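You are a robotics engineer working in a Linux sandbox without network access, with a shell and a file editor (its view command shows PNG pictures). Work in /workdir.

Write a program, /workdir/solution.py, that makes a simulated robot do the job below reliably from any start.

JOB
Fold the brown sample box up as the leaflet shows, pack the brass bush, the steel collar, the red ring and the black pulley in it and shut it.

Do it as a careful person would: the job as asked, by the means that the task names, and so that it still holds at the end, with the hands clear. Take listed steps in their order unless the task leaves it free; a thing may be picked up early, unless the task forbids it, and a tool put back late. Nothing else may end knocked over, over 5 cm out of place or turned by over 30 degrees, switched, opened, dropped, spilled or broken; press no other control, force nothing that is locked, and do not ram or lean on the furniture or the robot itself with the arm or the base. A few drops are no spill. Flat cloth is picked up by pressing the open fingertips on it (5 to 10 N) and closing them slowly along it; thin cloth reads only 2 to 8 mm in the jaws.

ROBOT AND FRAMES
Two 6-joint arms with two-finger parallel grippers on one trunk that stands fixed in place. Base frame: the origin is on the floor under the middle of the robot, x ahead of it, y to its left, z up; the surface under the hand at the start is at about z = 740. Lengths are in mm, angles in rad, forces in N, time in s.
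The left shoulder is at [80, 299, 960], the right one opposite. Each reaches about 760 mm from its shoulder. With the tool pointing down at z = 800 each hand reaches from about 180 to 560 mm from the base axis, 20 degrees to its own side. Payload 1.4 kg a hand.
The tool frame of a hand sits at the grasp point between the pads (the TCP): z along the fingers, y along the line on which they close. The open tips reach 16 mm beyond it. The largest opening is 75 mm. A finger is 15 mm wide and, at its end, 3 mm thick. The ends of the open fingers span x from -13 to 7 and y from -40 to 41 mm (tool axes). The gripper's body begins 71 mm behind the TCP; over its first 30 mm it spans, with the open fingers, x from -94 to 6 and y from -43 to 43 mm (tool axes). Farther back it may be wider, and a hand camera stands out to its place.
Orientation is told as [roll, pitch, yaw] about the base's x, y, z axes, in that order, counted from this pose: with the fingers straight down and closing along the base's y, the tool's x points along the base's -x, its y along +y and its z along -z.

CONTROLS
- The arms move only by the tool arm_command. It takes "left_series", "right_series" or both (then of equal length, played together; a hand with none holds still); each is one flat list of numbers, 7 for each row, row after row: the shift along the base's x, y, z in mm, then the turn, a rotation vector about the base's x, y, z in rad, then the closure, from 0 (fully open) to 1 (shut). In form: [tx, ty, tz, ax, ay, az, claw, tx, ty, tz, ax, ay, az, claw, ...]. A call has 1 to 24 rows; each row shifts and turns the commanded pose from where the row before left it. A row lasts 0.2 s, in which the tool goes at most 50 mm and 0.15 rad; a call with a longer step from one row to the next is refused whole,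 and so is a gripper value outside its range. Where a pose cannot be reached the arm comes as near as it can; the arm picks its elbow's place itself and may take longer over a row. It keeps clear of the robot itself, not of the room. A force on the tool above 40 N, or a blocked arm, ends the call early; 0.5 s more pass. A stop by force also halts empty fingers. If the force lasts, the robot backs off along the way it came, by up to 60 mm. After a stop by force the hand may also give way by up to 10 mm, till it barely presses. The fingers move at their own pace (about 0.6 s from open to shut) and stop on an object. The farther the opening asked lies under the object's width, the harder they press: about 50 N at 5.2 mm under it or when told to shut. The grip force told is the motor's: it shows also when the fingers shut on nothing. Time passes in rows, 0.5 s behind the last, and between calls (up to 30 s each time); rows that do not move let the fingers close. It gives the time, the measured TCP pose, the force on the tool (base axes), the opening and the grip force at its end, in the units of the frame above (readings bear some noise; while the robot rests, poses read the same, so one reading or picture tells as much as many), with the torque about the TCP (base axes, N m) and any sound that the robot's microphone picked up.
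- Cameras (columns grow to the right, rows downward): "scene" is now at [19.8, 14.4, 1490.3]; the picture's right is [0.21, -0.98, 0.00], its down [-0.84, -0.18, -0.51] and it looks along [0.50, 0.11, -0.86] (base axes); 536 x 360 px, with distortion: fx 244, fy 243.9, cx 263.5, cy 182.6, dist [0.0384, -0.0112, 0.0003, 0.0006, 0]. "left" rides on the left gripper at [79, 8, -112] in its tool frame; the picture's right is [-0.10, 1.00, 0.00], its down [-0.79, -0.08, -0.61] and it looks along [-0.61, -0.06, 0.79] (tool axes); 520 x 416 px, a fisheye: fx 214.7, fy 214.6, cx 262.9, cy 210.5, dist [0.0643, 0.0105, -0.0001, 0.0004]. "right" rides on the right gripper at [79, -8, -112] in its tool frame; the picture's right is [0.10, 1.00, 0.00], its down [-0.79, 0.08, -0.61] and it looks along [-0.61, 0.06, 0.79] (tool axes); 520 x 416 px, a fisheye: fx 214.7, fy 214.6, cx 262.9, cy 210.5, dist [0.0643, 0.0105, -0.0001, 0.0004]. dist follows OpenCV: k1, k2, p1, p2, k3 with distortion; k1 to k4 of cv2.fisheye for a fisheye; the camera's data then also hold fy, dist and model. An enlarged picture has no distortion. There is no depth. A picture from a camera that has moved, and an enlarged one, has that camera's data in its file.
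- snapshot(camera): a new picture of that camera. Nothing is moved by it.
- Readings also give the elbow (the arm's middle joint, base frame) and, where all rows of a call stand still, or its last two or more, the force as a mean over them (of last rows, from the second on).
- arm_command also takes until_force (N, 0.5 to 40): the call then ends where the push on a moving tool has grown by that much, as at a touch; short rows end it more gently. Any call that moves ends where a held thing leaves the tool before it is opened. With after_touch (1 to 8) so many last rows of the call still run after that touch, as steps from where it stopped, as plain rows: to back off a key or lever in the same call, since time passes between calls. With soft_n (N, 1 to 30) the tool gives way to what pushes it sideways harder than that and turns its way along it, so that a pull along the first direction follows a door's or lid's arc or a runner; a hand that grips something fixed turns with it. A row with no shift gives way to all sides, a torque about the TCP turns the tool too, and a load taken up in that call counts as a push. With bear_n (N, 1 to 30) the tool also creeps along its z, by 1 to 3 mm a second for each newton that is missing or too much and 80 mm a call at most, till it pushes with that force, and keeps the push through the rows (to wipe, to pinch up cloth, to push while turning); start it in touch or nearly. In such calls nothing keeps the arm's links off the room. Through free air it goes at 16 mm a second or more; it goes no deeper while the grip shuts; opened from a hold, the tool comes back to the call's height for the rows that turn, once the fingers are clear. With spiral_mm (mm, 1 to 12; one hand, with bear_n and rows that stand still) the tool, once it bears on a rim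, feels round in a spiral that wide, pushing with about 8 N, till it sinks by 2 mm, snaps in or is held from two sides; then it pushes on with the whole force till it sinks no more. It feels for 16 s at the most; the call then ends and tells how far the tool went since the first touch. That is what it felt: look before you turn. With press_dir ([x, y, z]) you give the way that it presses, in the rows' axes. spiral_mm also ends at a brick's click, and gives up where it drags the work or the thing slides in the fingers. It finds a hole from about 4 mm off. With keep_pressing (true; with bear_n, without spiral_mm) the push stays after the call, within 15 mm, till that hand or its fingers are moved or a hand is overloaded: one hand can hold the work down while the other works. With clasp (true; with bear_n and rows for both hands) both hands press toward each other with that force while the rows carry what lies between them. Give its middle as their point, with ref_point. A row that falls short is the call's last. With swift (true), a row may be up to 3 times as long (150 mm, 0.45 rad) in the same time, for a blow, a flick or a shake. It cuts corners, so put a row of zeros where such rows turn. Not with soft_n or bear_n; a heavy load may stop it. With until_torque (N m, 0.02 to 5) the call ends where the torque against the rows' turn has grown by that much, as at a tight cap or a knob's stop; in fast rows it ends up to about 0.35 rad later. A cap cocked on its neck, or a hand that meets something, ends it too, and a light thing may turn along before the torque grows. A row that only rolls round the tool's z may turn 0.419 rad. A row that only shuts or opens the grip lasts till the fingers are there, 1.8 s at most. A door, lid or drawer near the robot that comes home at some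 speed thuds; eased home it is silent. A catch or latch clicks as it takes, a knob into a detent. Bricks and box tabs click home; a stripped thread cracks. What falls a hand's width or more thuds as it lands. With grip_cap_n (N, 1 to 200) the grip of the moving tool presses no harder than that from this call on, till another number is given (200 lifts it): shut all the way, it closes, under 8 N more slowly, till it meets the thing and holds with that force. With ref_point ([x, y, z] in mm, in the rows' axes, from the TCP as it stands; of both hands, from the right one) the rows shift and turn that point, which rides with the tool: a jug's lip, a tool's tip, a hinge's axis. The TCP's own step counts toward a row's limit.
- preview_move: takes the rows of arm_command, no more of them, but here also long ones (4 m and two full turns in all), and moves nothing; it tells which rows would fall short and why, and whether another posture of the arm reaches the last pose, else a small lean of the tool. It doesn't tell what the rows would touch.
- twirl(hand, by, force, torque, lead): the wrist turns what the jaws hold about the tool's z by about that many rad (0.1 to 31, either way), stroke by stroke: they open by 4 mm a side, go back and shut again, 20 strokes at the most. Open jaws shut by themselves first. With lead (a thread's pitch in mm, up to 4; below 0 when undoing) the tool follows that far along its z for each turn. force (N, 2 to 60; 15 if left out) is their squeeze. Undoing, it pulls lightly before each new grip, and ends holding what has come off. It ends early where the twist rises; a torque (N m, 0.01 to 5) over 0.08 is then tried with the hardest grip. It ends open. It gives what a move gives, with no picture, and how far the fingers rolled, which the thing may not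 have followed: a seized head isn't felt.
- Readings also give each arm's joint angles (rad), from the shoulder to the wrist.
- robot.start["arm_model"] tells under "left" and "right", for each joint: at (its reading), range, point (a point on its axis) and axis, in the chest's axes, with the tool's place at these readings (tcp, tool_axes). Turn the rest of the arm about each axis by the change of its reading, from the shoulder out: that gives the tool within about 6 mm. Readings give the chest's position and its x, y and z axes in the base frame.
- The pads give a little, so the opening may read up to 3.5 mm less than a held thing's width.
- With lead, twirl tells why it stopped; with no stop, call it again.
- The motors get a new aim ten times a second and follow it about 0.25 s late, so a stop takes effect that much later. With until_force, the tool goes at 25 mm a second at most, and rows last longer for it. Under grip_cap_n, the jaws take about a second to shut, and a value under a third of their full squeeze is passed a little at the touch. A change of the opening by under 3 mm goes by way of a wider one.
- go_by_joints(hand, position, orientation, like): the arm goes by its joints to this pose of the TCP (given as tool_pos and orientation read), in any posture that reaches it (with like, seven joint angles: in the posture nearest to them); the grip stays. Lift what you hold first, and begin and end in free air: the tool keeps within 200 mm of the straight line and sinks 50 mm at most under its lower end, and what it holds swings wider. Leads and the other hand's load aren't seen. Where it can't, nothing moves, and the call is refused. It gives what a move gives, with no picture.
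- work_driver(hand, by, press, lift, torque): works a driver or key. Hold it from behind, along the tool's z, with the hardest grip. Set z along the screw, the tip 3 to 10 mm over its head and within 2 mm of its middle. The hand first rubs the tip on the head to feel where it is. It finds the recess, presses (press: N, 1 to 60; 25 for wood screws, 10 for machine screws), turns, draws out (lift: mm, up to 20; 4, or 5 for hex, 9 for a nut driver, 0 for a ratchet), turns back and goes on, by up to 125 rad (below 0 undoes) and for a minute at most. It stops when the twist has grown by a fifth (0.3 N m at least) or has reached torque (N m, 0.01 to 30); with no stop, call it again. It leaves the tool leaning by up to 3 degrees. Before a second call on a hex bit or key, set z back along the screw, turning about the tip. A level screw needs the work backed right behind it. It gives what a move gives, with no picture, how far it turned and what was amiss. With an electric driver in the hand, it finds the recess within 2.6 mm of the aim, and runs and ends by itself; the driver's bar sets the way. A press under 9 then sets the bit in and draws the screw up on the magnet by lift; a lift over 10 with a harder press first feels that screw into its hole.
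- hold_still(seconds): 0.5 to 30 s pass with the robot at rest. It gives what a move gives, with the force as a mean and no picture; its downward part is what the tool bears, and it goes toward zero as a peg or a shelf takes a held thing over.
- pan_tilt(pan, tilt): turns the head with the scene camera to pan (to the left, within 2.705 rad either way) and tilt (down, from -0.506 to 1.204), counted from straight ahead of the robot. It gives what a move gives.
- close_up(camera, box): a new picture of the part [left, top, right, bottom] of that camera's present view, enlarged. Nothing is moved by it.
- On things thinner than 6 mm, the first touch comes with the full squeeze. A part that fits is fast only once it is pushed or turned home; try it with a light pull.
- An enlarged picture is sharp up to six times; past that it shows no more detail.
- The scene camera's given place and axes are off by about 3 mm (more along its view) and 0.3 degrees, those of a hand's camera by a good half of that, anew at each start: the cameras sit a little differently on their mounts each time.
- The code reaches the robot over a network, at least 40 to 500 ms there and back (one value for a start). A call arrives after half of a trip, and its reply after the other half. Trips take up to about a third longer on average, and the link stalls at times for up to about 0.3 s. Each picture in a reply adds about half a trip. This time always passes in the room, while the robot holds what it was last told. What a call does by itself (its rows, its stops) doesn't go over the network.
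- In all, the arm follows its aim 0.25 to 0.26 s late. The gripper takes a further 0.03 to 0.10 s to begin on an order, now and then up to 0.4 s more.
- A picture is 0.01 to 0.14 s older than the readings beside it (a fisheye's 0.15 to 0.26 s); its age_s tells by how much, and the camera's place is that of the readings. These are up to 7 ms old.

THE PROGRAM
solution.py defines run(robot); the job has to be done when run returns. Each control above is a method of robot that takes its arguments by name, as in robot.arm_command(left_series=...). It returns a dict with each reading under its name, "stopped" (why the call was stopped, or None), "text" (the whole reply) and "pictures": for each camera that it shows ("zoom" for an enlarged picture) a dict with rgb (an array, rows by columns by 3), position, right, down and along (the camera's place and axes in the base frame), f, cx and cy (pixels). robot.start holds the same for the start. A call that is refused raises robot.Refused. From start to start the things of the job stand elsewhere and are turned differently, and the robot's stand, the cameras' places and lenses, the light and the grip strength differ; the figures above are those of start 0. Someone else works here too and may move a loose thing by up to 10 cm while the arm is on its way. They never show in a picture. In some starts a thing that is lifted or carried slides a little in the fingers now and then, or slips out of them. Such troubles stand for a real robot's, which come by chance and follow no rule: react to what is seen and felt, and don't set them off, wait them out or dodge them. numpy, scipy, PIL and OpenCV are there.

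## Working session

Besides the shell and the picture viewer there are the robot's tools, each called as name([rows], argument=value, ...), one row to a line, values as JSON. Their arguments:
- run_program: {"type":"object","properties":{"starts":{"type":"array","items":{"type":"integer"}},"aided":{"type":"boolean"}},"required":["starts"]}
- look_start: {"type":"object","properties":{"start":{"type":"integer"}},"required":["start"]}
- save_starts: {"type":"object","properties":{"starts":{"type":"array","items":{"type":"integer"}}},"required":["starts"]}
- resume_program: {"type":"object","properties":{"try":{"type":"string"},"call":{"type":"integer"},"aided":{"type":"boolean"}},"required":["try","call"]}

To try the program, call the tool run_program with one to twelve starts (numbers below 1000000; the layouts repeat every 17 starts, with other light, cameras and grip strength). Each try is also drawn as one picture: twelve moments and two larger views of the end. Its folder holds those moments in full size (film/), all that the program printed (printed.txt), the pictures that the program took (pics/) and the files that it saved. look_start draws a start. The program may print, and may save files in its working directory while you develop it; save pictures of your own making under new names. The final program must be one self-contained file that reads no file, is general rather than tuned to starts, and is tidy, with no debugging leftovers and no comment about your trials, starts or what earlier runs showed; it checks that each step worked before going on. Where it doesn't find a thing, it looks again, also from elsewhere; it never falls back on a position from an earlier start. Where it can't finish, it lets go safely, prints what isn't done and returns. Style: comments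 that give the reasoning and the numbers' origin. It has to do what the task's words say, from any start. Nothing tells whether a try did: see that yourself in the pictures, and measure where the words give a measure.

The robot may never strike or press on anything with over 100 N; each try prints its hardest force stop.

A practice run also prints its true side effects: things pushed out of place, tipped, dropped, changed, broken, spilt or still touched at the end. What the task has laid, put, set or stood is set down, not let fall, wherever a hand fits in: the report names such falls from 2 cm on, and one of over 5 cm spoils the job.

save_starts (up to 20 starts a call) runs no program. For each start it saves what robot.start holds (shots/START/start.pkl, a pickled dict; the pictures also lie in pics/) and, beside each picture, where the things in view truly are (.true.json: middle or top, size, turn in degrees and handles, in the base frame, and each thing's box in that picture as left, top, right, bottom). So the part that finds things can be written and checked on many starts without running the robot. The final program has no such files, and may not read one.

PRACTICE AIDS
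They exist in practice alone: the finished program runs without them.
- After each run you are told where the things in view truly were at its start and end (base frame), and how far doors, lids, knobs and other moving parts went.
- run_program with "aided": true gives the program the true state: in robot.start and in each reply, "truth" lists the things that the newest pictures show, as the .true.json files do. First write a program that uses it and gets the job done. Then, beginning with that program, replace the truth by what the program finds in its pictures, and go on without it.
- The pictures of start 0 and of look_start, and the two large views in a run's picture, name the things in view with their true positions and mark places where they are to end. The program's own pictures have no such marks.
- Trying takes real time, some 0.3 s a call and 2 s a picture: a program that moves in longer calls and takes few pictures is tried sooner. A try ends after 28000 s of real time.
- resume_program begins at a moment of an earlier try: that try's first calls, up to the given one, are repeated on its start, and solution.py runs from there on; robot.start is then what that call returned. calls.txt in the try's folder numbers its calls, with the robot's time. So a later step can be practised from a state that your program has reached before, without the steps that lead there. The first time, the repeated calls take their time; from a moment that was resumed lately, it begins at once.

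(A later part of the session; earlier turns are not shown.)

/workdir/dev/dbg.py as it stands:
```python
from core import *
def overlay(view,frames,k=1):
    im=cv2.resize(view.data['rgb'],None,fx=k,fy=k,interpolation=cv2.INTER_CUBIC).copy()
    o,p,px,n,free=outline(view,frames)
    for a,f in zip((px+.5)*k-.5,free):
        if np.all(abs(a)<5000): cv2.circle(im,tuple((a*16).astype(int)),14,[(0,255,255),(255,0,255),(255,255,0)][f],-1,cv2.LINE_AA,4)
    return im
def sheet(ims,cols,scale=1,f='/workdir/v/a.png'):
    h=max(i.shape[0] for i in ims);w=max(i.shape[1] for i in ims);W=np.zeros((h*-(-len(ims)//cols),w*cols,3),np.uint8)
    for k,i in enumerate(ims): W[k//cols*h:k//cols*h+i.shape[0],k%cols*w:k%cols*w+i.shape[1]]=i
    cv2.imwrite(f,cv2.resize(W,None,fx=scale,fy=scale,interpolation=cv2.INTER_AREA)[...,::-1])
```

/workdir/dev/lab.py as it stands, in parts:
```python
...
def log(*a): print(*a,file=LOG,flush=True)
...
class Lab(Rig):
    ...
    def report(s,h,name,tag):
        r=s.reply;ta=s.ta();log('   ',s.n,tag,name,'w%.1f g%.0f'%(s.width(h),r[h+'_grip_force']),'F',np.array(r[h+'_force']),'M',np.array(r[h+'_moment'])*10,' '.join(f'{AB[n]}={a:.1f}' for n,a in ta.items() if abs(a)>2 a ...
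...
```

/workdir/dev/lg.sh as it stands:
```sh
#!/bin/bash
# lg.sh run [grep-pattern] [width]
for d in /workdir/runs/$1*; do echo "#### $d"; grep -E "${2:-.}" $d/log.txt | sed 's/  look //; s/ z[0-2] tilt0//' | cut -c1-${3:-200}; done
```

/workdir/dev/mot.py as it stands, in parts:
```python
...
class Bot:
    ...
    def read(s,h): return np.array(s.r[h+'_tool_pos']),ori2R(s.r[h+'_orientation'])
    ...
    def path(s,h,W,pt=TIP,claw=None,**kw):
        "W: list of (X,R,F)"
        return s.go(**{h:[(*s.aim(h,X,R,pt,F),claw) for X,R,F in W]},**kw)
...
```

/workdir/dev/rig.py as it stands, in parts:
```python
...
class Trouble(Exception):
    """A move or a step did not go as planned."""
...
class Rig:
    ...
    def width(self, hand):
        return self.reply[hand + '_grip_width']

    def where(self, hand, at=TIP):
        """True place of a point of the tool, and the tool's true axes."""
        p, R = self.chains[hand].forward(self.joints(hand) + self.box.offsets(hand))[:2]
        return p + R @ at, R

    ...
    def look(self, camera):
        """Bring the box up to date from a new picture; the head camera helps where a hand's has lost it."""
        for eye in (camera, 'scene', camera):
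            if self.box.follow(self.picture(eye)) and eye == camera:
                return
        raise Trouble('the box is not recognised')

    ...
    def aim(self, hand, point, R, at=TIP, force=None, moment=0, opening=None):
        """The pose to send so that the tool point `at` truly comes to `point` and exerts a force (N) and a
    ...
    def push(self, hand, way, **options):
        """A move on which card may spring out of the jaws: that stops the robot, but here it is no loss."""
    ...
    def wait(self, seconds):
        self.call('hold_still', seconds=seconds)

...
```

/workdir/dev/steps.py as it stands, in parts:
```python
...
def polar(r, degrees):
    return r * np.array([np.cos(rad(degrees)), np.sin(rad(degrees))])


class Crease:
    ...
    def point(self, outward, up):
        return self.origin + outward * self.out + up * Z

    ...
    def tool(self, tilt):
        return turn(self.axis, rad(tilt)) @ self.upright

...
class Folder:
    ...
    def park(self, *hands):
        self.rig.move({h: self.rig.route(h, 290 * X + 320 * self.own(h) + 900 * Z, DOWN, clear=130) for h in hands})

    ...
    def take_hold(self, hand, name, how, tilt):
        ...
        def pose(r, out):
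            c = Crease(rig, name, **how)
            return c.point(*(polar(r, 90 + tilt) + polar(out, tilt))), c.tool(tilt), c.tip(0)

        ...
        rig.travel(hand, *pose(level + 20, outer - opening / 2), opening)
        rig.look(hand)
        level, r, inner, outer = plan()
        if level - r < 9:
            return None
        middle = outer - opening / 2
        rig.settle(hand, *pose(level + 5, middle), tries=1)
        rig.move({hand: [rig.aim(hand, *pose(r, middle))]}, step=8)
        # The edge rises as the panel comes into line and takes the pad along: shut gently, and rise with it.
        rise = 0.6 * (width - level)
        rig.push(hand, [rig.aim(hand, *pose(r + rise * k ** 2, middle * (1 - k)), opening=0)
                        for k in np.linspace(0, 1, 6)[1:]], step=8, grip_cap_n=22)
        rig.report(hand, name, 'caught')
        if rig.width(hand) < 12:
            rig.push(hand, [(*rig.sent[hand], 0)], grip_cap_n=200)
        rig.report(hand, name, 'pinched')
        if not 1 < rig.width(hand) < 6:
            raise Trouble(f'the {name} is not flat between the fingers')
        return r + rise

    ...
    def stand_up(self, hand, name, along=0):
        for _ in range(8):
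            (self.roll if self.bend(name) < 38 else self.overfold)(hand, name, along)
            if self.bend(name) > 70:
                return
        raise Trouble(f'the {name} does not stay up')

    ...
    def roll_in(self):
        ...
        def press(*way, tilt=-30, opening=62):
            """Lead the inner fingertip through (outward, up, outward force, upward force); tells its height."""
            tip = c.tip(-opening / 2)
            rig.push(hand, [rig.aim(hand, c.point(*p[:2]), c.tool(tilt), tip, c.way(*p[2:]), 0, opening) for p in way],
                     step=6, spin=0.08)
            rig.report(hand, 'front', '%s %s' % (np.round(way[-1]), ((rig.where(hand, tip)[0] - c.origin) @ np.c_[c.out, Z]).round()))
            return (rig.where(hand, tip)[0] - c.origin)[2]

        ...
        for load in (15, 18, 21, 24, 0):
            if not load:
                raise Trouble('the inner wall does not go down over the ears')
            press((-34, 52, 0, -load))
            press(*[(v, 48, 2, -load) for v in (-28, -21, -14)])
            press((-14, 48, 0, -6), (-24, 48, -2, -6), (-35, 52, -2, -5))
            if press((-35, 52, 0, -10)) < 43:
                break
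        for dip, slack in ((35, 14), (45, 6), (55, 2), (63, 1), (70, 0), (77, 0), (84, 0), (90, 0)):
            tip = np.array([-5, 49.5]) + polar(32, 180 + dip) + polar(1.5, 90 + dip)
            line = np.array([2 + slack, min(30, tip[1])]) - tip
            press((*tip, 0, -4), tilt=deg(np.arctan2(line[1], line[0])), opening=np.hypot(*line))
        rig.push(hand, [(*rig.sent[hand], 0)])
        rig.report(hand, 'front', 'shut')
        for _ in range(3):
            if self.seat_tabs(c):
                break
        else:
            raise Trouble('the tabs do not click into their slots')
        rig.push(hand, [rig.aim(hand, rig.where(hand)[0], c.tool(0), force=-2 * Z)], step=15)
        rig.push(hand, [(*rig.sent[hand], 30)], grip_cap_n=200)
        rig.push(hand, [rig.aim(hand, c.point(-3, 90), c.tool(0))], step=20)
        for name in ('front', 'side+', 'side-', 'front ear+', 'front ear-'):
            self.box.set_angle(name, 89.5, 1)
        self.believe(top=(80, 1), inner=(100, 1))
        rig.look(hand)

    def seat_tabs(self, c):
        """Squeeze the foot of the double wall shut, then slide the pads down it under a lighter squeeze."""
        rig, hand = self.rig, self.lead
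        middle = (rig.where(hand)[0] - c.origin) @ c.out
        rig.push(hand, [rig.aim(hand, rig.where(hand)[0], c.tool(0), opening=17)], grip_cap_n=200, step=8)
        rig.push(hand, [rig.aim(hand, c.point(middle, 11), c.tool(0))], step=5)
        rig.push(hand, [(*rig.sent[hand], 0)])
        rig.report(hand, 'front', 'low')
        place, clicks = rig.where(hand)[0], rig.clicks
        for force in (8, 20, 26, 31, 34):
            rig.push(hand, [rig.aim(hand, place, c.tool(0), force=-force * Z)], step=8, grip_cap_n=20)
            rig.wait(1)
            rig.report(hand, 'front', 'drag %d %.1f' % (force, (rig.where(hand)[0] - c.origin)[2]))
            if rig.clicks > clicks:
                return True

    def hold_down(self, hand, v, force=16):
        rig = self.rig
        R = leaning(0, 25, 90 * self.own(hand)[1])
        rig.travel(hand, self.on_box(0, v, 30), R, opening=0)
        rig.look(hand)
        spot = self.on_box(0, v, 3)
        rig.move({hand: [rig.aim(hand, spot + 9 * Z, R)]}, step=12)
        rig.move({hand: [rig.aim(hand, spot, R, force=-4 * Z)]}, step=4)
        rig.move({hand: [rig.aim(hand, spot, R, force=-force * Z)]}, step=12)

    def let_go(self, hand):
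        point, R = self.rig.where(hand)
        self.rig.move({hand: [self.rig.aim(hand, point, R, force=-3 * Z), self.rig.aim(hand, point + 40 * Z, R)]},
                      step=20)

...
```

run_program(starts=[0,1,5,9], aided=true)

```text
start 0: the program ran to its end; ended at 90 s after 52 calls; force stops 0; side effects: sample box right side is still touched; picture: runs/058_start0/film.png
truly, at the start (base frame, mm): brown sample box middle [463.0, 143.0, 741.0], turned 170.0 degrees; brass bush middle [308.0, 502.0, 750.0], turned 49.0 degrees; brown sample box inside top [463.0, 141.0, 743.0], turned 170.0 degrees; steel collar middle [524.0, -161.0, 748.0], turned 71.0 degrees; red ring middle [423.0, -233.0, 749.0], turned 56.0 degrees; black pulley middle [324.0, 431.0, 749.0], turned 2.0 degrees; brown sample box right lid wing middle [325.0, -35.0, 741.0], turned to 0.0 degrees (shut 90.0, open 0.0); brown sample box right front ear middle [367.0, 264.0, 741.0], turned to -0.0 degrees (shut 90.0, open 0.0); brown sample box right back ear middle [332.0, 64.0, 741.0], turned to 0.0 degrees (shut 90.0, open 0.0); brown sample box right side middle [349.0, 163.0, 741.0], turned to 0.0 degrees (shut 90.0, open 0.0); brown sample box lid middle [429.0, -50.0, 741.0], turned to 0.0 degrees (shut 90.0, open 0.0); brown sample box lid flap middle [413.0, -140.0, 741.0], turned to 0.0 degrees (shut 90.0, open 0.0); brown sample box wall top middle [485.0, 269.0, 741.0], turned to -0.0 degrees (shut 90.0, open 0.0); brown sample box front wall middle [480.0, 242.0, 741.0], turned to -0.0 degrees (shut 90.0, open 0.0); brown sample box inner wall middle [490.0, 296.0, 741.0], turned to 0.0 degrees (shut 90.0, open 0.0); brown sample box back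 wall middle [446.0, 44.0, 741.0], turned to -0.0 degrees (shut 90.0, open 0.0)
truly, at the end (base frame, mm): brown sample box middle [426.0, 116.0, 741.0], turned 176.0 degrees; brown sample box inside top [426.0, 114.0, 743.0], turned 176.0 degrees; steel collar middle [525.0, -163.0, 748.0], turned 69.0 degrees; red ring middle [423.0, -233.0, 749.0], turned 56.0 degrees; black pulley middle [324.0, 431.0, 749.0], turned 2.0 degrees; brown sample box right side middle [320.0, 123.0, 761.0], turned to 53.0 degrees (shut 90.0, open 0.0); brown sample box right front ear middle [327.0, 225.0, 761.0], turned to 0.1 degrees (shut 90.0, open 0.0); brown sample box right back ear middle [314.0, 23.0, 761.0], turned to 0.0 degrees (shut 90.0, open 0.0); brown sample box front wall middle [433.0, 216.0, 742.0], turned to 0.2 degrees (shut 90.0, open 0.0); brown sample box wall top middle [435.0, 244.0, 742.0], turned to -0.2 degrees (shut 90.0, open 0.0); brown sample box back wall middle [419.0, 15.0, 741.0], turned to 0.0 degrees (shut 90.0, open 0.0); brown sample box inner wall middle [436.0, 271.0, 742.0], turned to 0.4 degrees (shut 90.0, open 0.0); brown sample box right lid wing middle [308.0, -76.0, 742.0], turned to 0.2 degrees (shut 90.0, open 0.0); brown sample box left side middle [541.0, 108.0, 742.0], turned to 0.1 degrees (shut 90.0, open 0.0); brown sample box lid middle [413.0, -80.0, 742.0], turned to -0.0 degrees (shut 90.0, open 0.0); brown sample box left front ear middle [548.0, 210.0, 742.0], turned to 0.1 degrees (shut 90.0, open 0.0)
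truly, parts that move: brown sample box right lid wing turns from 90 (shut) to 0 (open) degrees: 0 at the start, 0 to 0.2 on the way, 0.2 at the end; brown sample box right front ear turns from 90 (shut) to 0 (open) degrees: -0 at the start, -0 to 0.2 on the way, 0.1 at the end; brown sample box right back ear turns from 90 (shut) to 0 (open) degrees: 0 at the start, 0 to 0 on the way, 0 at the end; brown sample box right side turns from 90 (shut) to 0 (open) degrees: 0 at the start, 0 to 85.2 on the way, 53 at the end; brown sample box lid turns from 90 (shut) to 0 (open) degrees: 0 at the start, 0 to 0.1 on the way, -0 at the end; brown sample box lid flap turns from 90 (shut) to 0 (open) degrees: 0 at the start, 0 to 0.2 on the way, 0.2 at the end; brown sample box wall top turns from 90 (shut) to 0 (open) degrees: -0 at the start, -0.3 to -0 on the way, -0.2 at the end; brown sample box front wall turns from 90 (shut) to 0 (open) degrees: -0 at the start, -0 to 0.3 on the way, 0.2 at the end

start 1: the program ran to its end; ended at 391 s after 237 calls; force stops 1, the hardest at 40 N; side effects: sample box is still touched; sample box front is still touched; sample box inner is still touched; picture: runs/058_start1/film.png
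truly, at the start (base frame, mm): brown sample box middle [422.0, 85.0, 741.0], turned 154.0 degrees; brass bush middle [466.0, 335.0, 750.0], turned 19.0 degrees; brown sample box inside top [421.0, 84.0, 743.0], turned 154.0 degrees; steel collar middle [650.0, -270.0, 748.0], turned -135.0 degrees; red ring middle [504.0, -323.0, 749.0], turned 139.0 degrees; black pulley middle [615.0, 423.0, 749.0], turned 102.0 degrees; brown sample box lid middle [337.0, -92.0, 741.0], turned to -0.0 degrees (shut 90.0, open 0.0); brown sample box lid flap middle [298.0, -174.0, 741.0], turned to 0.0 degrees (shut 90.0, open 0.0); brown sample box right lid wing middle [241.0, -49.0, 741.0], turned to 0.0 degrees (shut 90.0, open 0.0); brown sample box back wall middle [378.0, -6.0, 741.0], turned to -0.0 degrees (shut 90.0, open 0.0); brown sample box left lid wing middle [431.0, -140.0, 741.0], turned to 0.0 degrees (shut 90.0, open 0.0); brown sample box right back ear middle [275.0, 45.0, 741.0], turned to 0.0 degrees (shut 90.0, open 0.0); brown sample box left back ear middle [483.0, -55.0, 741.0], turned to 0.0 degrees (shut 90.0, open 0.0); brown sample box right side middle [318.0, 135.0, 741.0], turned to 0.0 degrees (shut 90.0, open 0.0); brown sample box left side middle [526.0, 35.0, 741.0], turned to 0.0 degrees (shut 90.0, open 0.0); brown sample box front wall middle [466.0, 176.0, 741.0], turned to -0.0 degrees (shut 90.0, open 0.0)
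truly, at the end (base frame, mm): brown sample box middle [381.0, 115.0, 742.0], turned 179.0 degrees; brass bush middle [466.0, 335.0, 750.0], turned 19.0 degrees; brown sample box inside top [381.0, 113.0, 743.0], turned 179.0 degrees; steel collar middle [650.0, -270.0, 748.0], turned -135.0 degrees; red ring middle [504.0, -323.0, 749.0], turned 139.0 degrees; black pulley middle [615.0, 423.0, 749.0], turned 102.0 degrees; brown sample box inner wall middle [382.0, 177.0, 770.0], turned to 85.3 degrees (shut 90.0, open 0.0); brown sample box front wall middle [382.0, 192.0, 766.0], turned to 88.0 degrees (shut 90.0, open 0.0); brown sample box wall top middle [382.0, 190.0, 791.0], turned to 71.4 degrees (shut 90.0, open 0.0); brown sample box lid flap middle [378.0, -172.0, 742.0], turned to 0.3 degrees (shut 90.0, open 0.0); brown sample box lid middle [379.0, -81.0, 741.0], turned to -0.0 degrees (shut 90.0, open 0.0); brown sample box right front ear middle [319.0, 189.0, 766.0], turned to 89.4 degrees (shut 90.0, open 0.0); brown sample box right side middle [289.0, 116.0, 766.0], turned to 88.1 degrees (shut 90.0, open 0.0); brown sample box right lid wing middle [273.0, -83.0, 742.0], turned to 0.5 degrees (shut 90.0, open 0.0); brown sample box left side middle [474.0, 114.0, 766.0], turned to 88.1 degrees (shut 90.0, open 0.0); brown sample box left lid wing middle [484.0, -86.0, 742.0], turned to 0.3 degrees (shut 90.0, open 0.0)
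truly, parts that move: brown sample box lid turns from 90 (shut) to 0 (open) degrees: -0 at the start, -0 to 1.1 on the way, -0 at the end; brown sample box lid flap turns from 90 (shut) to 0 (open) degrees: 0 at the start, 0 to 0.3 on the way, 0.3 at the end; brown sample box right lid wing turns from 90 (shut) to 0 (open) degrees: 0 at the start, 0 to 0.6 on the way, 0.5 at the end; brown sample box back wall turns from 90 (shut) to 0 (open) degrees: -0 at the start, -1.4 to 0.6 on the way, -0 at the end; brown sample box left lid wing turns from 90 (shut) to 0 (open) degrees: 0 at the start, 0 to 0.3 on the way, 0.3 at the end; brown sample box right back ear turns from 90 (shut) to 0 (open) degrees: 0 at the start, -4.6 to 135.1 on the way, 76.3 at the end; brown sample box left back ear turns from 90 (shut) to 0 (open) degrees: 0 at the start, -6.5 to 137 on the way, 77.3 at the end; brown sample box right side turns from 90 (shut) to 0 (open) degrees: 0 at the start, 0 to 137.7 on the way, 88.1 at the end

start 5: the program ran to its end; ended at 173 s after 97 calls; force stops 0; side effects: sample box right side is still touched; picture: runs/058_start5/film.png
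truly, at the start (base frame, mm): brown sample box middle [451.0, -155.0, 741.0], turned -14.0 degrees; brass bush middle [575.0, 259.0, 750.0], turned 77.0 degrees; brown sample box inside top [452.0, -153.0, 743.0], turned -14.0 degrees; steel collar middle [345.0, -394.0, 748.0], turned -113.0 degrees; red ring middle [648.0, -283.0, 749.0], turned -94.0 degrees; black pulley middle [490.0, 239.0, 749.0], turned 95.0 degrees; brown sample box left front ear middle [314.0, -227.0, 741.0], turned to -0.0 degrees (shut 90.0, open 0.0); brown sample box left side middle [339.0, -127.0, 741.0], turned to 0.0 degrees (shut 90.0, open 0.0); brown sample box left lid wing middle [397.0, 64.0, 741.0], turned to 0.0 degrees (shut 90.0, open 0.0); brown sample box front wall middle [427.0, -253.0, 741.0], turned to -0.0 degrees (shut 90.0, open 0.0); brown sample box wall top middle [420.0, -279.0, 741.0], turned to -0.0 degrees (shut 90.0, open 0.0); brown sample box left back ear middle [363.0, -30.0, 741.0], turned to 0.0 degrees (shut 90.0, open 0.0); brown sample box inner wall middle [414.0, -306.0, 741.0], turned to 0.0 degrees (shut 90.0, open 0.0); brown sample box lid middle [499.0, 35.0, 741.0], turned to 0.0 degrees (shut 90.0, open 0.0); brown sample box back wall middle [476.0, -57.0, 741.0], turned to -0.0 degrees (shut 90.0, open 0.0); brown sample box lid flap middle [521.0, 124.0, 741.0], turned to 0.0 degrees (shut 90.0, open 0.0)
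truly, at the end (base frame, mm): brown sample box middle [367.0, -115.0, 741.0], turned -5.0 degrees; brass bush middle [575.0, 259.0, 750.0], turned 77.0 degrees; brown sample box inside top [367.0, -113.0, 743.0], turned -5.0 degrees; steel collar middle [345.0, -394.0, 748.0], turned -113.0 degrees; red ring middle [648.0, -283.0, 749.0], turned -94.0 degrees; black pulley middle [490.0, 239.0, 749.0], turned 95.0 degrees; brown sample box right side middle [470.0, -124.0, 762.0], turned to 60.0 degrees (shut 90.0, open 0.0); brown sample box right front ear middle [460.0, -226.0, 762.0], turned to 0.2 degrees (shut 90.0, open 0.0); brown sample box right back ear middle [479.0, -25.0, 762.0], turned to 0.2 degrees (shut 90.0, open 0.0); brown sample box front wall middle [357.0, -215.0, 742.0], turned to 0.1 degrees (shut 90.0, open 0.0); brown sample box wall top middle [354.0, -242.0, 742.0], turned to -0.2 degrees (shut 90.0, open 0.0); brown sample box back wall middle [376.0, -14.0, 741.0], turned to 0.0 degrees (shut 90.0, open 0.0); brown sample box inner wall middle [352.0, -269.0, 742.0], turned to 0.3 degrees (shut 90.0, open 0.0); brown sample box left side middle [270.0, -105.0, 765.0], turned to 77.5 degrees (shut 90.0, open 0.0); brown sample box left front ear middle [260.0, -207.0, 765.0], turned to -1.0 degrees (shut 90.0, open 0.0); brown sample box right lid wing middle [490.0, 74.0, 742.0], turned to 0.1 degrees (shut 90.0, open 0.0)
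truly, parts that move: brown sample box left front ear turns from 90 (shut) to 0 (open) degrees: -0 at the start, -3.5 to -0 on the way, -1 at the end; brown sample box left side turns from 90 (shut) to 0 (open) degrees: 0 at the start, 0 to 137.1 on the way, 77.5 at the end; brown sample box left lid wing turns from 90 (shut) to 0 (open) degrees: 0 at the start, 0 to 0.3 on the way, 0.3 at the end; brown sample box front wall turns from 90 (shut) to 0 (open) degrees: -0 at the start, -0 to 0.2 on the way, 0.1 at the end; brown sample box wall top turns from 90 (shut) to 0 (open) degrees: -0 at the start, -0.3 to -0 on the way, -0.2 at the end; brown sample box left back ear turns from 90 (shut) to 0 (open) degrees: 0 at the start, -3.6 to 0 on the way, -1.1 at the end; brown sample box inner wall turns from 90 (shut) to 0 (open) degrees: 0 at the start, 0 to 0.3 on the way, 0.3 at the end; brown sample box lid turns from 90 (shut) to 0 (open) degrees: 0 at the start, -0.1 to 0 on the way, -0.1 at the end

start 9: the program ran to its end; ended at 80 s after 48 calls; force stops 0; side effects: none; picture: runs/058_start9/film.png
truly, at the start (base frame, mm): brown sample box middle [445.0, 135.0, 741.0], turned 178.0 degrees; brass bush middle [498.0, 405.0, 750.0], turned -80.0 degrees; brown sample box inside top [445.0, 133.0, 743.0], turned 178.0 degrees; steel collar middle [605.0, -277.0, 748.0], turned -62.0 degrees; red ring middle [363.0, -305.0, 749.0], turned 108.0 degrees; black pulley middle [575.0, 349.0, 749.0], turned -104.0 degrees; brown sample box right lid wing middle [334.0, -62.0, 741.0], turned to 0.0 degrees (shut 90.0, open 0.0); brown sample box right back ear middle [327.0, 38.0, 741.0], turned to 0.0 degrees (shut 90.0, open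 0.0); brown sample box lid middle [440.0, -61.0, 741.0], turned to 0.0 degrees (shut 90.0, open 0.0); brown sample box lid flap middle [437.0, -152.0, 741.0], turned to 0.0 degrees (shut 90.0, open 0.0); brown sample box back wall middle [442.0, 34.0, 741.0], turned to -0.0 degrees (shut 90.0, open 0.0); brown sample box right side middle [329.0, 138.0, 741.0], turned to 0.0 degrees (shut 90.0, open 0.0); brown sample box left lid wing middle [545.0, -67.0, 741.0], turned to 0.0 degrees (shut 90.0, open 0.0); brown sample box left back ear middle [558.0, 31.0, 741.0], turned to 0.0 degrees (shut 90.0, open 0.0); brown sample box inner wall middle [449.0, 290.0, 741.0], turned to 0.0 degrees (shut 90.0, open 0.0); brown sample box right front ear middle [332.0, 240.0, 741.0], turned to -0.0 degrees (shut 90.0, open 0.0)
truly, at the end (base frame, mm): brown sample box middle [410.0, 116.0, 742.0], turned 177.0 degrees; brass bush middle [498.0, 405.0, 750.0], turned -80.0 degrees; brown sample box inside top [410.0, 114.0, 743.0], turned 177.0 degrees; steel collar middle [605.0, -277.0, 748.0], turned -62.0 degrees; red ring middle [363.0, -305.0, 749.0], turned 108.0 degrees; black pulley middle [575.0, 349.0, 749.0], turned -104.0 degrees; brown sample box right side middle [301.0, 121.0, 758.0], turned to 44.1 degrees (shut 90.0, open 0.0); brown sample box right front ear middle [306.0, 223.0, 758.0], turned to 0.0 degrees (shut 90.0, open 0.0); brown sample box right back ear middle [297.0, 21.0, 758.0], turned to 0.2 degrees (shut 90.0, open 0.0); brown sample box front wall middle [414.0, 217.0, 742.0], turned to 0.0 degrees (shut 90.0, open 0.0); brown sample box wall top middle [416.0, 244.0, 742.0], turned to -0.2 degrees (shut 90.0, open 0.0); brown sample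 box inner wall middle [417.0, 271.0, 742.0], turned to 0.2 degrees (shut 90.0, open 0.0); brown sample box back wall middle [405.0, 15.0, 741.0], turned to -0.0 degrees (shut 90.0, open 0.0); brown sample box right lid wing middle [295.0, -78.0, 742.0], turned to 0.2 degrees (shut 90.0, open 0.0); brown sample box left side middle [525.0, 111.0, 741.0], turned to 0.0 degrees (shut 90.0, open 0.0); brown sample box left front ear middle [530.0, 213.0, 741.0], turned to 0.0 degrees (shut 90.0, open 0.0)
truly, parts that move: brown sample box right lid wing turns from 90 (shut) to 0 (open) degrees: 0 at the start, 0 to 0.2 on the way, 0.2 at the end; brown sample box right back ear turns from 90 (shut) to 0 (open) degrees: 0 at the start, 0 to 0.2 on the way, 0.2 at the end; brown sample box lid turns from 90 (shut) to 0 (open) degrees: 0 at the start, 0 to 0.1 on the way, 0 at the end; brown sample box lid flap turns from 90 (shut) to 0 (open) degrees: 0 at the start, 0 to 0.1 on the way, 0.1 at the end; brown sample box back wall turns from 90 (shut) to 0 (open) degrees: -0 at the start, -0.1 to 0.1 on the way, -0 at the end; brown sample box right side turns from 90 (shut) to 0 (open) degrees: 0 at the start, 0 to 81.9 on the way, 44.1 at the end; brown sample box left lid wing turns from 90 (shut) to 0 (open) degrees: 0 at the start, 0 to 0 on the way, 0 at the end; brown sample box left back ear turns from 90 (shut) to 0 (open) degrees: 0 at the start, 0 to 0 on the way, 0 at the end
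```

```bash
cd /workdir; dev/lg.sh 058 '==|END|Trouble|Error|heard|caught|stopped' 220
```

```text
#### /workdir/runs/058_start0
    52 caught side+ w12.5 g15 F [-0.9 -0.5  8.5] M [ 0.3 -1.2 -1. ] s+=52.9
    raise Trouble(f'the {name} is not flat between the fingers')
rig.Trouble: the side+ is not flat between the fingers
END #52 t90 box 388,117,178 (true 426,116,176) s+=46(53)
#### /workdir/runs/058_start1
    51 caught side+ w9.2 g15 F [-2.2  0.9  8.7] M [ 0.5 -1.2 -0.4] s+=59.1
    97 caught side- w9.7 g12 F [ 2.6 -2.5  1.8] M [0.1 1.8 0.1] s-=62.1
== sides 104
== ears 157
    190 caught inner w2.4 g29 F [ 0.   0.7 -1.3] M [-0.5 -0.6  0. ] fr=2.7 in=23.8 to=17.4
== front 200
   > 211 stopped in row 1 (left hand): the held thing left the tool; the commanded pose is now the measured one
   > 215 stopped in row 1 (left hand): the held thing left the tool; the commanded pose is now the measured one
   > 216 stopped in row 2 (left hand): the held thing left the tool; the commanded pose is now the measured one
   > 236 stopped in row 2 (left hand): the force on the tool passed its limit at 40 N (the readings are from after the stop); the commanded pose is now the measured one
    raise Trouble(reply['stopped'] or 'a pose was out of reach')
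rig.Trouble: stopped in row 2 (left hand): the force on the tool passed its limit at 40 N (the readings are from after the stop); the commanded pose is now the measured one
END #237 t391 box 378,111,179 (true 381,115,179) fr=43(88) to=46(71) in=12(85) s+=79(88) fe+=77(89) be+=78(76) s-=79(88) fe-=77(89) be-=78(77)
#### /workdir/runs/058_start5
    51 caught side- w9.5 g16 F [-1.7 -2.1  8. ] M [-0.1 -3.2  0.2] s-=65.4
    97 caught side+ w15.5 g5 F [4.4 1.4 0.4] M [0.6 1.3 0.2] s+=57.2
    raise Trouble(f'the {name} is not flat between the fingers')
rig.Trouble: the side+ is not flat between the fingers
END #97 t173 box 381,-114,355 (true 367,-115,355) s+=44(57) s-=78(78)
#### /workdir/runs/058_start9
    48 caught side+ w19.0 g0 F [-1.8 -0.3  0.1] M [-0.2 -0.5 -0.2] s+=44.1
    raise Trouble(f'the {name} is not flat between the fingers')
rig.Trouble: the side+ is not flat between the fingers
END #48 t80 box 394,120,179 (true 409,116,177) s+=45(44)
```

```bash
cd /workdir; python3 - <<'E'
s=open('dev/steps.py').read()
old=s[s.index("        # The edge rises as the panel comes into line"):s.index("        rig.report(hand, name, 'pinched')\n        if not 1 <")]
new='''        # The edge rises as the panel comes into line and takes the pad along: shut by steps, and rise with it.
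        rise = 0.6 * (width - level)
        rig.push(hand, [rig.aim(hand, *pose(r + rise * k ** 2, middle * (1 - k)), opening=opening * (1 - k) + 4 * k)
                        for k in np.linspace(0, 1, 7)[1:]], step=8)
        rig.report(hand, name, 'caught')
        rig.push(hand, [(*rig.sent[hand], 0)])
'''
s=s.replace(old,new)
open('dev/steps.py','w').write(s)
E
sed -n '/== ears/,$p' runs/058_start1/log.txt | cut -c1-190
```

```text
== ears 157
  look left 1.00 135 d0 #159 t265 box 382,111,179 (true 382,110,179 z2 tilt0) s+=80(79) fe+=77(78) be+=78(76) s-=80(79) fe-=77(78) be-=78(77)
    164 shut inner w58.6 g6 F [ 1.1  0.5 19.7] M [0.2 0.8 0.3] 
    166 held inner w47.8 g15 F [ 0.6  0.7 19.4] M [-3.  -0.1  0.3] in=19.4 to=23.4
  look left 1.00 143 d0 #170 t282 box 381,112,179 (true 382,110,179 z2 tilt0) to=2(7) in=15(4) s+=80(79) fe+=77(78) be+=78(76) s-=80(79) fe-=77(78) be-=78(77)
  look left 1.00 180 d0 #172 t285 box 381,113,179 (true 382,110,179 z2 tilt0) to=2(7) in=9(4) s+=80(79) fe+=77(78) be+=78(76) s-=80(79) fe-=77(78) be-=78(77)
  look left 1.00 145 d0 #174 t288 box 381,112,179 (true 382,110,179 z2 tilt0) to=2(7) in=9(4) s+=80(79) fe+=77(78) be+=78(76) s-=80(79) fe-=77(78) be-=78(77)
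    179 shut inner w50.2 g8 F [-0.3  1.4 14.6] M [-3.4  0.1  0.5] in=4.7 to=6.5
    181 held inner w46.2 g9 F [-0.8  0.6 13.1] M [-2.5 -0.1  0.8] in=33.7 to=24.4
  look left 1.00 146 d0 #185 t308 box 381,112,179 (true 382,110,179 z2 tilt0) to=3(8) in=19(13) s+=80(79) fe+=77(78) be+=78(76) s-=80(79) fe-=77(78) be-=78(77)
  look left 1.00 193 d0 #187 t311 box 380,112,179 (true 382,110,179 z2 tilt0) to=3(8) in=17(13) s+=80(79) fe+=77(78) be+=78(76) s-=80(79) fe-=77(78) be-=78(77)
    190 caught inner w2.4 g29 F [ 0.   0.7 -1.3] M [-0.5 -0.6  0. ] fr=2.7 in=23.8 to=17.4
    191 pinched inner w2.4 g29 F [-0.6  0.4  0.2] M [-0.8  0.  -0.2] fr=2.8 in=23.6 to=17.4
    192 up r31 front w2.4 g28 F [-0.2  2.4  0. ] M [ 1.3  1.  -0.2] s+=75.3 s-=79.0 fr=86.5 in=12.0 to=10.6 fe+=88.5 fe-=88.6
    195 top front w2.4 g29 F [-0.8  6.7  8.9] M [3.5 1.4 1. ] s+=75.3 s-=79.0 fr=38.5 in=27.7 to=73.2 fe+=78.0 fe-=78.0
  look left 0.99 137 d0 #200 t337 box 379,111,179 (true 384,109,179 z1 tilt0) fr=44(44) to=45(41) in=12(16) s+=79(75) fe+=77(78) be+=78(76) s-=80(79) fe-=77(78) be-=78(77)
== front 200
  look left 0.96 185 d0 #202 t340 box 378,111,179 (true 384,109,179 z2 tilt0) fr=43(44) to=46(41) in=12(16) s+=79(75) fe+=77(78) be+=78(76) s-=79(79) fe-=77(78) be-=78(77)
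    203 [-21.  62.  -2.  -4.] [-20.  59.] front w62.4 g0 F [1.2 1.  2.3] M [-0.9  0.3 -0.4] s+=74.9 s-=79.0 fr=83.3 in=19.8 to=55.7 fe+=101.9 fe-=101.4
    204 [-34  55  -2  -5] [-31.  54.] front w62.4 g0 F [0.3 3.  6.9] M [-2.3 -0.3 -0.3] s+=79.1 s-=79.0 fr=94.2 in=20.0 to=55.3 fe+=118.0 fe-=117.5
    205 [-34  52   0 -15] [-29.  50.] front w62.9 g3 F [-1.5  2.6 15.5] M [-5.   0.2 -0.2] s+=79.7 s-=79.0 fr=94.1 in=21.9 to=55.4 fe+=118.5 fe-=118.0
    206 [-14  48   2 -15] [-13.  42.] front w62.9 g3 F [ 0.5 -3.3 12. ] M [-5.   0.5  0.2] s+=92.0 s-=79.0 fr=77.5 in=28.6 to=83.3 fe+=103.8 fe-=102.9
    207 [-35  52  -2  -5] [-35.  45.] front w62.4 g0 F [1.8 0.7 1.1] M [-1.   0.1 -0.1] s+=87.4 s-=79.0 fr=90.6 in=23.9 to=75.2 fe+=96.6 fe-=93.0
    208 [-35  52   0 -10] [-28.  37.] front w62.6 g2 F [-0.6 -2.4  3.1] M [-1.3  0.1  0.4] s+=88.4 s-=79.0 fr=86.3 in=29.6 to=85.2 fe+=89.3 fe-=89.3
    209 [-32.  32.   0.  -4.] [-34.  28.] front w48.6 g0 F [-2.6  0.9  2.8] M [-1.   0.2 -0.1] s+=89.9 s-=79.0 fr=87.7 in=28.1 to=96.4 fe+=89.5 fe-=89.5
    210 [-29.  28.   0.  -4.] [-31.  27.] front w36.7 g0 F [-0.8  0.1  4.2] M [-1.2  0.5  0.3] s+=90.0 s-=90.0 fr=87.8 in=31.2 to=96.6 fe+=89.5 fe-=89.6
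   > 211 stopped in row 1 (left hand): the held thing left the tool; the commanded pose is now the measured one
    213 [-25.  24.   0.  -4.] [-25.  27.] front w28.1 g2 F [ 0.4 -0.3  5.1] M [-0.1  0.  -0.2] s+=90.0 s-=90.0 fr=89.7 in=38.0 to=97.5 fe+=89.6 fe-=89.6
    214 [-21.  22.   0.  -4.] [-20.  24.] front w24.3 g3 F [-2.3  1.1  8.8] M [-0.1  0.2  0.6] s+=90.0 s-=90.0 fr=89.9 in=47.7 to=97.7 fe+=89.6 fe-=89.6
   > 215 stopped in row 1 (left hand): the held thing left the tool; the commanded pose is now the measured one
   > 216 stopped in row 2 (left hand): the held thing left the tool; the commanded pose is now the measured one
    218 [-17.  20.   0.  -4.] [-16.  22.] front w19.7 g3 F [-2.1  0.8  5.3] M [-0.2  0.   0.3] s+=90.0 s-=90.0 fr=90.0 in=58.4 to=97.6 fe+=89.6 fe-=89.6
    219 [-14.  19.   0.  -4.] [-14.  22.] front w17.8 g24 F [-0.2  1.   7.5] M [-2.  -0.7  0.2] s+=89.9 s-=89.9 fr=89.1 in=63.4 to=95.5 fe+=89.6 fe-=89.6
    220 [-10.  18.   0.  -4.] [-12.  22.] front w15.9 g34 F [-0.5  2.1 10.1] M [-5.6 -0.4 -0.3] s+=89.0 s-=89.9 fr=89.3 in=77.1 to=85.9 fe+=89.6 fe-=89.6
    221 [-7. 18.  0. -4.] [-10.  22.] front w14.9 g57 F [-1.1  3.1  9.5] M [-6.8 -0.7  0.3] s+=88.8 s-=89.9 fr=89.4 in=81.9 to=82.7 fe+=89.6 fe-=89.6
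    222 shut front w14.9 g57 F [0.  1.9 9.4] M [-7.3 -0.1  0.3] s+=88.8 s-=89.9 fr=89.5 in=82.8 to=82.1 fe+=89.6 fe-=89.6
    225 low front w13.2 g48 F [0.6 3.5 6.6] M [-4.9  0.   0.2] s+=88.5 s-=88.9 fr=90.0 in=96.1 to=73.7 fe+=90.1 fe-=90.0
    227 drag 8 20.2 front w13.0 g23 F [ 0.6  2.2 10.1] M [-2.9  0.7  0.4] s+=88.4 s-=88.9 fr=89.8 in=97.1 to=73.4 fe+=89.8 fe-=89.6
    229 drag 20 18.8 front w13.0 g22 F [ 1.3  1.1 21.7] M [-2.4  0.7  0.1] s+=88.4 s-=88.9 fr=89.8 in=98.0 to=72.9 fe+=89.8 fe-=89.6
    231 drag 26 17.9 front w12.7 g21 F [ 0.4  1.6 26.6] M [-1.8  0.  -0.1] s+=88.4 s-=88.9 fr=89.8 in=98.7 to=72.5 fe+=89.8 fe-=89.6
    233 drag 31 16.7 front w12.4 g20 F [ 0.6  2.6 29.7] M [-1.6 -0.3  0.1] s+=88.4 s-=88.9 fr=89.8 in=99.4 to=72.2 fe+=89.8 fe-=89.6
    235 drag 34 13.6 front w12.4 g20 F [-0.4  1.3 30.2] M [-1.5  0.   0.1] s+=88.4 s-=88.9 fr=89.8 in=100.1 to=71.9 fe+=89.8 fe-=89.6
   > 236 stopped in row 2 (left hand): the force on the tool passed its limit at 40 N (the readings are from after the stop); the commanded pose is now the measured one
  File "/workdir/dev/steps.py", line 336, in roll_in
    if self.seat_tabs(c):
  File "/workdir/dev/steps.py", line 352, in seat_tabs
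    rig.push(hand, [rig.aim(hand, rig.where(hand)[0], c.tool(0), opening=17)], grip_cap_n=200, step=8)
  File "/workdir/dev/rig.py", line 128, in push
    return self.move({hand: way}, **options)
  File "/workdir/dev/rig.py", line 122, in move
    raise Trouble(reply['stopped'] or 'a pose was out of reach')
rig.Trouble: stopped in row 2 (left hand): the force on the tool passed its limit at 40 N (the readings are from after the stop); the commanded pose is now the measured one


END #237 t391 box 378,111,179 (true 381,115,179 z2 tilt0) fr=43(88) to=46(71) in=12(85) s+=79(88) fe+=77(89) be+=78(76) s-=79(88) fe-=77(89) be-=78(77)
```

```bash
cd /workdir; python3 - <<'E'
s=open('dev/steps.py').read()
a=s.index("        for dip, slack in ((35, 14)");b=s.index("        for name in ('front', 'side+', 'side-', 'front ear+'")
s=s[:a]+'''        for dip, slack in ((35, 14), (45, 6), (55, 3)):
            tip = np.array([-5, 49.5]) + polar(33, 180 + dip) + polar(1.5, 90 + dip)
            line = np.array([2 + slack, min(30, tip[1])]) - tip
            press((*tip, 0, -4), tilt=deg(np.arctan2(line[1], line[0])), opening=np.hypot(*line))
        for _ in range(4):
            for load in (4, 8, 12):
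                if press((-24, 12, 0, -load), tilt=0, opening=28) < 15:
                    break
            if self.seat_tabs(c):
                break
        else:
            raise Trouble('the tabs do not click into their slots')
        rig.push(hand, [rig.aim(hand, c.point(-3, 90), c.tool(0))], step=20)
'''+s[b:]
a=s.index("    def seat_tabs(");b=s.index("    def hold_down(")
s=s[:a]+'''    def seat_tabs(self, c):
        """Squeeze the foot of the double wall shut, then slide the pads down it under a lighter squeeze."""
        rig, hand, clicks = self.rig, self.lead, self.rig.clicks
        rig.push(hand, [rig.aim(hand, c.point(-3, 12), c.tool(0), opening=0)], step=5)
        rig.push(hand, [(*rig.sent[hand], 0)])
        rig.report(hand, 'front', 'low %s' % ((rig.where(hand)[0] - c.origin) @ np.c_[c.out, Z]).round())
        place = rig.where(hand)[0]
        for force in (8, 20, 26, 30, 33):
            if rig.clicks > clicks or rig.width(hand) > 11:
                break
            rig.push(hand, [rig.aim(hand, place, c.tool(0), force=-force * Z)], step=8, grip_cap_n=20)
            rig.wait(1)
            rig.report(hand, 'front', 'drag %d %.1f' % (force, (rig.where(hand)[0] - c.origin)[2]))
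        rig.push(hand, [rig.aim(hand, rig.where(hand)[0], c.tool(0), force=-2 * Z)], step=15)
        rig.push(hand, [rig.aim(hand, c.point(-8, 14), c.tool(0), opening=28)], step=3, grip_cap_n=200)
        return rig.clicks > clicks

'''+s[b:]
open('dev/steps.py','w').write(s)
E
cat > solution.py <<'E'
import sys
sys.path.insert(0,'/workdir/dev')
from lab import *
from steps import *
@guarded
def run(g,j):
    j.roll_in(); log('== latched',g.n)
    j.let_go(j.rear); j.park(*HANDS); g.look('scene'); log('== parked',g.n)
E
```

```text
(no output)
```

resume_program(try="058_start1", call=200, aided=true)

```text
start 1: the program ran to its end; ended at 388 s after 32 calls; force stops 0; side effects: none; picture: runs/059_start1/film.png
truly, at the start (base frame, mm): brown sample box middle [422.0, 85.0, 741.0], turned 154.0 degrees; brass bush middle [466.0, 335.0, 750.0], turned 19.0 degrees; brown sample box inside top [421.0, 84.0, 743.0], turned 154.0 degrees; steel collar middle [650.0, -270.0, 748.0], turned -135.0 degrees; red ring middle [504.0, -323.0, 749.0], turned 139.0 degrees; black pulley middle [615.0, 423.0, 749.0], turned 102.0 degrees; brown sample box lid middle [337.0, -92.0, 741.0], turned to -0.0 degrees (shut 90.0, open 0.0); brown sample box lid flap middle [298.0, -174.0, 741.0], turned to 0.0 degrees (shut 90.0, open 0.0); brown sample box right lid wing middle [241.0, -49.0, 741.0], turned to 0.0 degrees (shut 90.0, open 0.0); brown sample box back wall middle [378.0, -6.0, 741.0], turned to -0.0 degrees (shut 90.0, open 0.0); brown sample box left lid wing middle [431.0, -140.0, 741.0], turned to 0.0 degrees (shut 90.0, open 0.0); brown sample box right back ear middle [275.0, 45.0, 741.0], turned to 0.0 degrees (shut 90.0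, open 0.0); brown sample box left back ear middle [483.0, -55.0, 741.0], turned to 0.0 degrees (shut 90.0, open 0.0); brown sample box right side middle [318.0, 135.0, 741.0], turned to 0.0 degrees (shut 90.0, open 0.0); brown sample box left side middle [526.0, 35.0, 741.0], turned to 0.0 degrees (shut 90.0, open 0.0); brown sample box front wall middle [466.0, 176.0, 741.0], turned to -0.0 degrees (shut 90.0, open 0.0)
truly, at the end (base frame, mm): brown sample box middle [384.0, 110.0, 742.0], turned 179.0 degrees; brass bush middle [466.0, 335.0, 750.0], turned 19.0 degrees; brown sample box inside top [384.0, 108.0, 743.0], turned 179.0 degrees; steel collar middle [650.0, -270.0, 748.0], turned -135.0 degrees; red ring middle [504.0, -323.0, 749.0], turned 139.0 degrees; black pulley middle [615.0, 423.0, 749.0], turned 102.0 degrees; brown sample box wall top middle [385.0, 184.0, 790.0], turned to 79.9 degrees (shut 90.0, open 0.0); brown sample box front wall middle [385.0, 187.0, 766.0], turned to 89.5 degrees (shut 90.0, open 0.0); brown sample box inner wall middle [385.0, 180.0, 767.0], turned to 99.2 degrees (shut 90.0, open 0.0); brown sample box lid flap middle [378.0, -177.0, 742.0], turned to 0.3 degrees (shut 90.0, open 0.0); brown sample box right side middle [292.0, 112.0, 766.0], turned to 88.7 degrees (shut 90.0, open 0.0); brown sample box right lid wing middle [274.0, -87.0, 742.0], turned to 0.5 degrees (shut 90.0, open 0.0); brown sample box lid middle [379.0, -86.0, 741.0], turned to 0.0 degrees (shut 90.0, open 0.0); brown sample box left side middle [476.0, 108.0, 766.0], turned to 88.7 degrees (shut 90.0, open 0.0); brown sample box right back ear middle [316.0, 32.0, 766.0], turned to 76.0 degrees (shut 90.0, open 0.0); brown sample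 box left lid wing middle [485.0, -91.0, 742.0], turned to 0.3 degrees (shut 90.0, open 0.0)
truly, parts that move: brown sample box lid turns from 90 (shut) to 0 (open) degrees: -0 at the start, -0.1 to 1.1 on the way, 0 at the end; brown sample box lid flap turns from 90 (shut) to 0 (open) degrees: 0 at the start, 0 to 0.3 on the way, 0.3 at the end; brown sample box right lid wing turns from 90 (shut) to 0 (open) degrees: 0 at the start, 0 to 0.6 on the way, 0.5 at the end; brown sample box back wall turns from 90 (shut) to 0 (open) degrees: -0 at the start, -1.4 to 0.6 on the way, -0 at the end; brown sample box left lid wing turns from 90 (shut) to 0 (open) degrees: 0 at the start, 0 to 0.3 on the way, 0.3 at the end; brown sample box right back ear turns from 90 (shut) to 0 (open) degrees: 0 at the start, -4.6 to 135.1 on the way, 76 at the end; brown sample box left back ear turns from 90 (shut) to 0 (open) degrees: 0 at the start, -6.5 to 137 on the way, 77.3 at the end; brown sample box right side turns from 90 (shut) to 0 (open) degrees: 0 at the start, 0 to 137.7 on the way, 88.7 at the end
```

```bash
cd /workdir; dev/lg.sh 059 . 180
```

```text
#### /workdir/runs/059_start1
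resumed 0.31 /workdir/runs/058_start1/state.pkl call 200
left 0.96 188 d0 #202 t340 box 378,111,179 (true 384,109,179) fr=43(44) to=46(41) in=12(16) s+=79(75) fe+=77(78) be+=78(76) s-=79(79) fe-=77(78) be-=78(77)
    203 [-21.  62.  -2.  -4.] [-20.  59.] front w62.4 g0 F [0.8 1.9 2.8] M [-0.8  0.3  0.4] s+=75.2 s-=79.0 fr=83.1 in=20.0 to=56.8 fe+=102.5 fe-=102.1
    204 [-34  55  -2  -5] [-31.  54.] front w62.1 g0 F [-0.2  2.7  5.4] M [-1.9  0.5 -0.3] s+=79.4 s-=79.0 fr=94.2 in=20.1 to=55.9 fe+=118.4 fe-=117.9
    205 [-34  52   0 -15] [-29.  50.] front w62.9 g3 F [ 0.6  2.4 15.8] M [-6.6  0.  -0.9] s+=80.0 s-=79.0 fr=94.1 in=21.9 to=56.0 fe+=118.9 fe-=118.4
    206 [-14  48   2 -15] [-14.  42.] front w63.2 g5 F [-0.2 -3.4 12.9] M [-4.5  0.2  0. ] s+=92.1 s-=79.0 fr=78.9 in=29.0 to=82.3 fe+=105.0 fe-=103.6
    207 [-35  52  -2  -5] [-35.  45.] front w62.4 g0 F [1.8 0.3 1.9] M [-0.7  0.4  0. ] s+=87.2 s-=79.0 fr=90.7 in=24.1 to=74.4 fe+=96.5 fe-=95.7
    208 [-35  52   0 -10] [-27.  37.] front w62.6 g2 F [ 0.4 -1.6  5.3] M [-1.3  0.3  0.4] s+=88.5 s-=79.0 fr=86.4 in=29.8 to=85.7 fe+=89.3 fe-=89.3
    209 [-33.  32.   0.  -4.] [-34.  28.] front w48.6 g0 F [ 1.8 -0.7  3.9] M [-1.2 -0.1 -0.2] s+=90.0 s-=79.0 fr=87.7 in=28.6 to=96.6 fe+=89.6 fe-=89.6
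    210 [-29.  27.   0.  -4.] [-33.  26.] front w37.5 g0 F [-1.2 -0.2  3. ] M [-0.9  0.2 -0.6] s+=90.0 s-=90.0 fr=87.8 in=31.4 to=96.7 fe+=89.6 fe-=89.5
   > 211 stopped in row 1 (left hand): the held thing left the tool; the commanded pose is now the measured one
   > 213 stopped in row 3 (left hand): the held thing left the tool; the commanded pose is now the measured one
    215 [-25.  23.   0.  -4.] [-27.  24.] front w30.0 g2 F [-0.8 -0.2  5.2] M [-0.2  0.3 -0.1] s+=90.0 s-=90.0 fr=90.2 in=37.8 to=97.7 fe+=89.7 fe-=89.7
    216 [-24  12   0  -4] [-25.  17.] front w27.5 g2 F [-1.  -0.7  5.6] M [-0.3  0.1  0.1] s+=90.0 s-=90.0 fr=90.3 in=49.3 to=98.0 fe+=89.8 fe-=89.8
    217 [-24  12   0  -8] [-24.   5.] front w27.5 g2 F [-0.4  1.3  5.4] M [-0.2  0.6  0.3] s+=90.0 s-=90.0 fr=90.3 in=58.4 to=97.9 fe+=89.8 fe-=89.8
    219 low [-3.  6.] front w8.4 g57 F [ 1.6  0.3 -0.2] M [ 0.4  1.6 -0.3] s+=88.3 s-=90.0 fr=90.0 in=109.4 to=70.8 fe+=89.6 fe-=89.6
    221 drag 8 4.7 front w8.9 g22 F [ 2.4 -0.6 10.4] M [ 0.5  1.2 -0.1] s+=88.4 s-=90.0 fr=89.9 in=109.0 to=71.1 fe+=89.6 fe-=89.6
    223 drag 20 3.0 front w8.9 g24 F [ 0.7  0.2 19.5] M [ 0.6  0.3 -0.2] s+=88.5 s-=90.0 fr=89.8 in=105.8 to=74.5 fe+=89.6 fe-=89.6
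   > 225 heard: click, click
    225 drag 26 1.9 front w8.9 g23 F [-0.2 -0.5 24.7] M [ 0.2 -0.3  0.3] s+=88.7 s-=90.0 fr=89.7 in=100.3 to=80.1 fe+=89.6 fe-=89.6
left 1.00 188 d0 #229 t383 box 382,113,179 (true 384,110,179) fr=89(90) to=80(80) in=100(99) s+=90(89) fe+=90(90) be+=78(76) s-=90(89) fe-=90(90) be-=78(77)
== latched 229
scene 0.99 267 d0 #232 t388 box 381,112,179 (true 384,110,179) fr=89(90) to=80(80) in=100(99) s+=90(89) fe+=90(90) be+=78(76) s-=90(89) fe-=90(90) be-=78(77)
== parked 232
END #232 t388 box 381,112,179 (true 384,110,179) fr=89(90) to=80(80) in=100(99) s+=90(89) fe+=90(90) be+=78(76) s-=90(89) fe-=90(90) be-=78(77)
```

```bash
cd /workdir; python3 - <<'E'
s=open('dev/steps.py').read()
old=s[s.index("            for load in (4, 8, 12):"):s.index("            if self.seat_tabs(c):")]
new='''            load = 4
            for _ in range(4):
                above = press((-24, 12, 0, -load), tilt=0, opening=28) - 13
                load += np.clip(0.4 * above, -4, 3)
                if abs(above) < 3.5:
                    break
'''
s=s.replace(old,new)
open('dev/steps.py','w').write(s)
E
cat > solution.py <<'E'
import sys
sys.path.insert(0,'/workdir/dev')
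from lab import *
from steps import *
@guarded
def run(g,j):
    for k in (j.near,j.far): j.stand_up(j.rear,'wing'+k); log('== wing',g.n)
    j.stand_up(j.rear,'flap',30); log('== flap',g.n)
    j.park(*HANDS); g.look('scene'); log('== parked',g.n)
E
```

```text
(no output)
```

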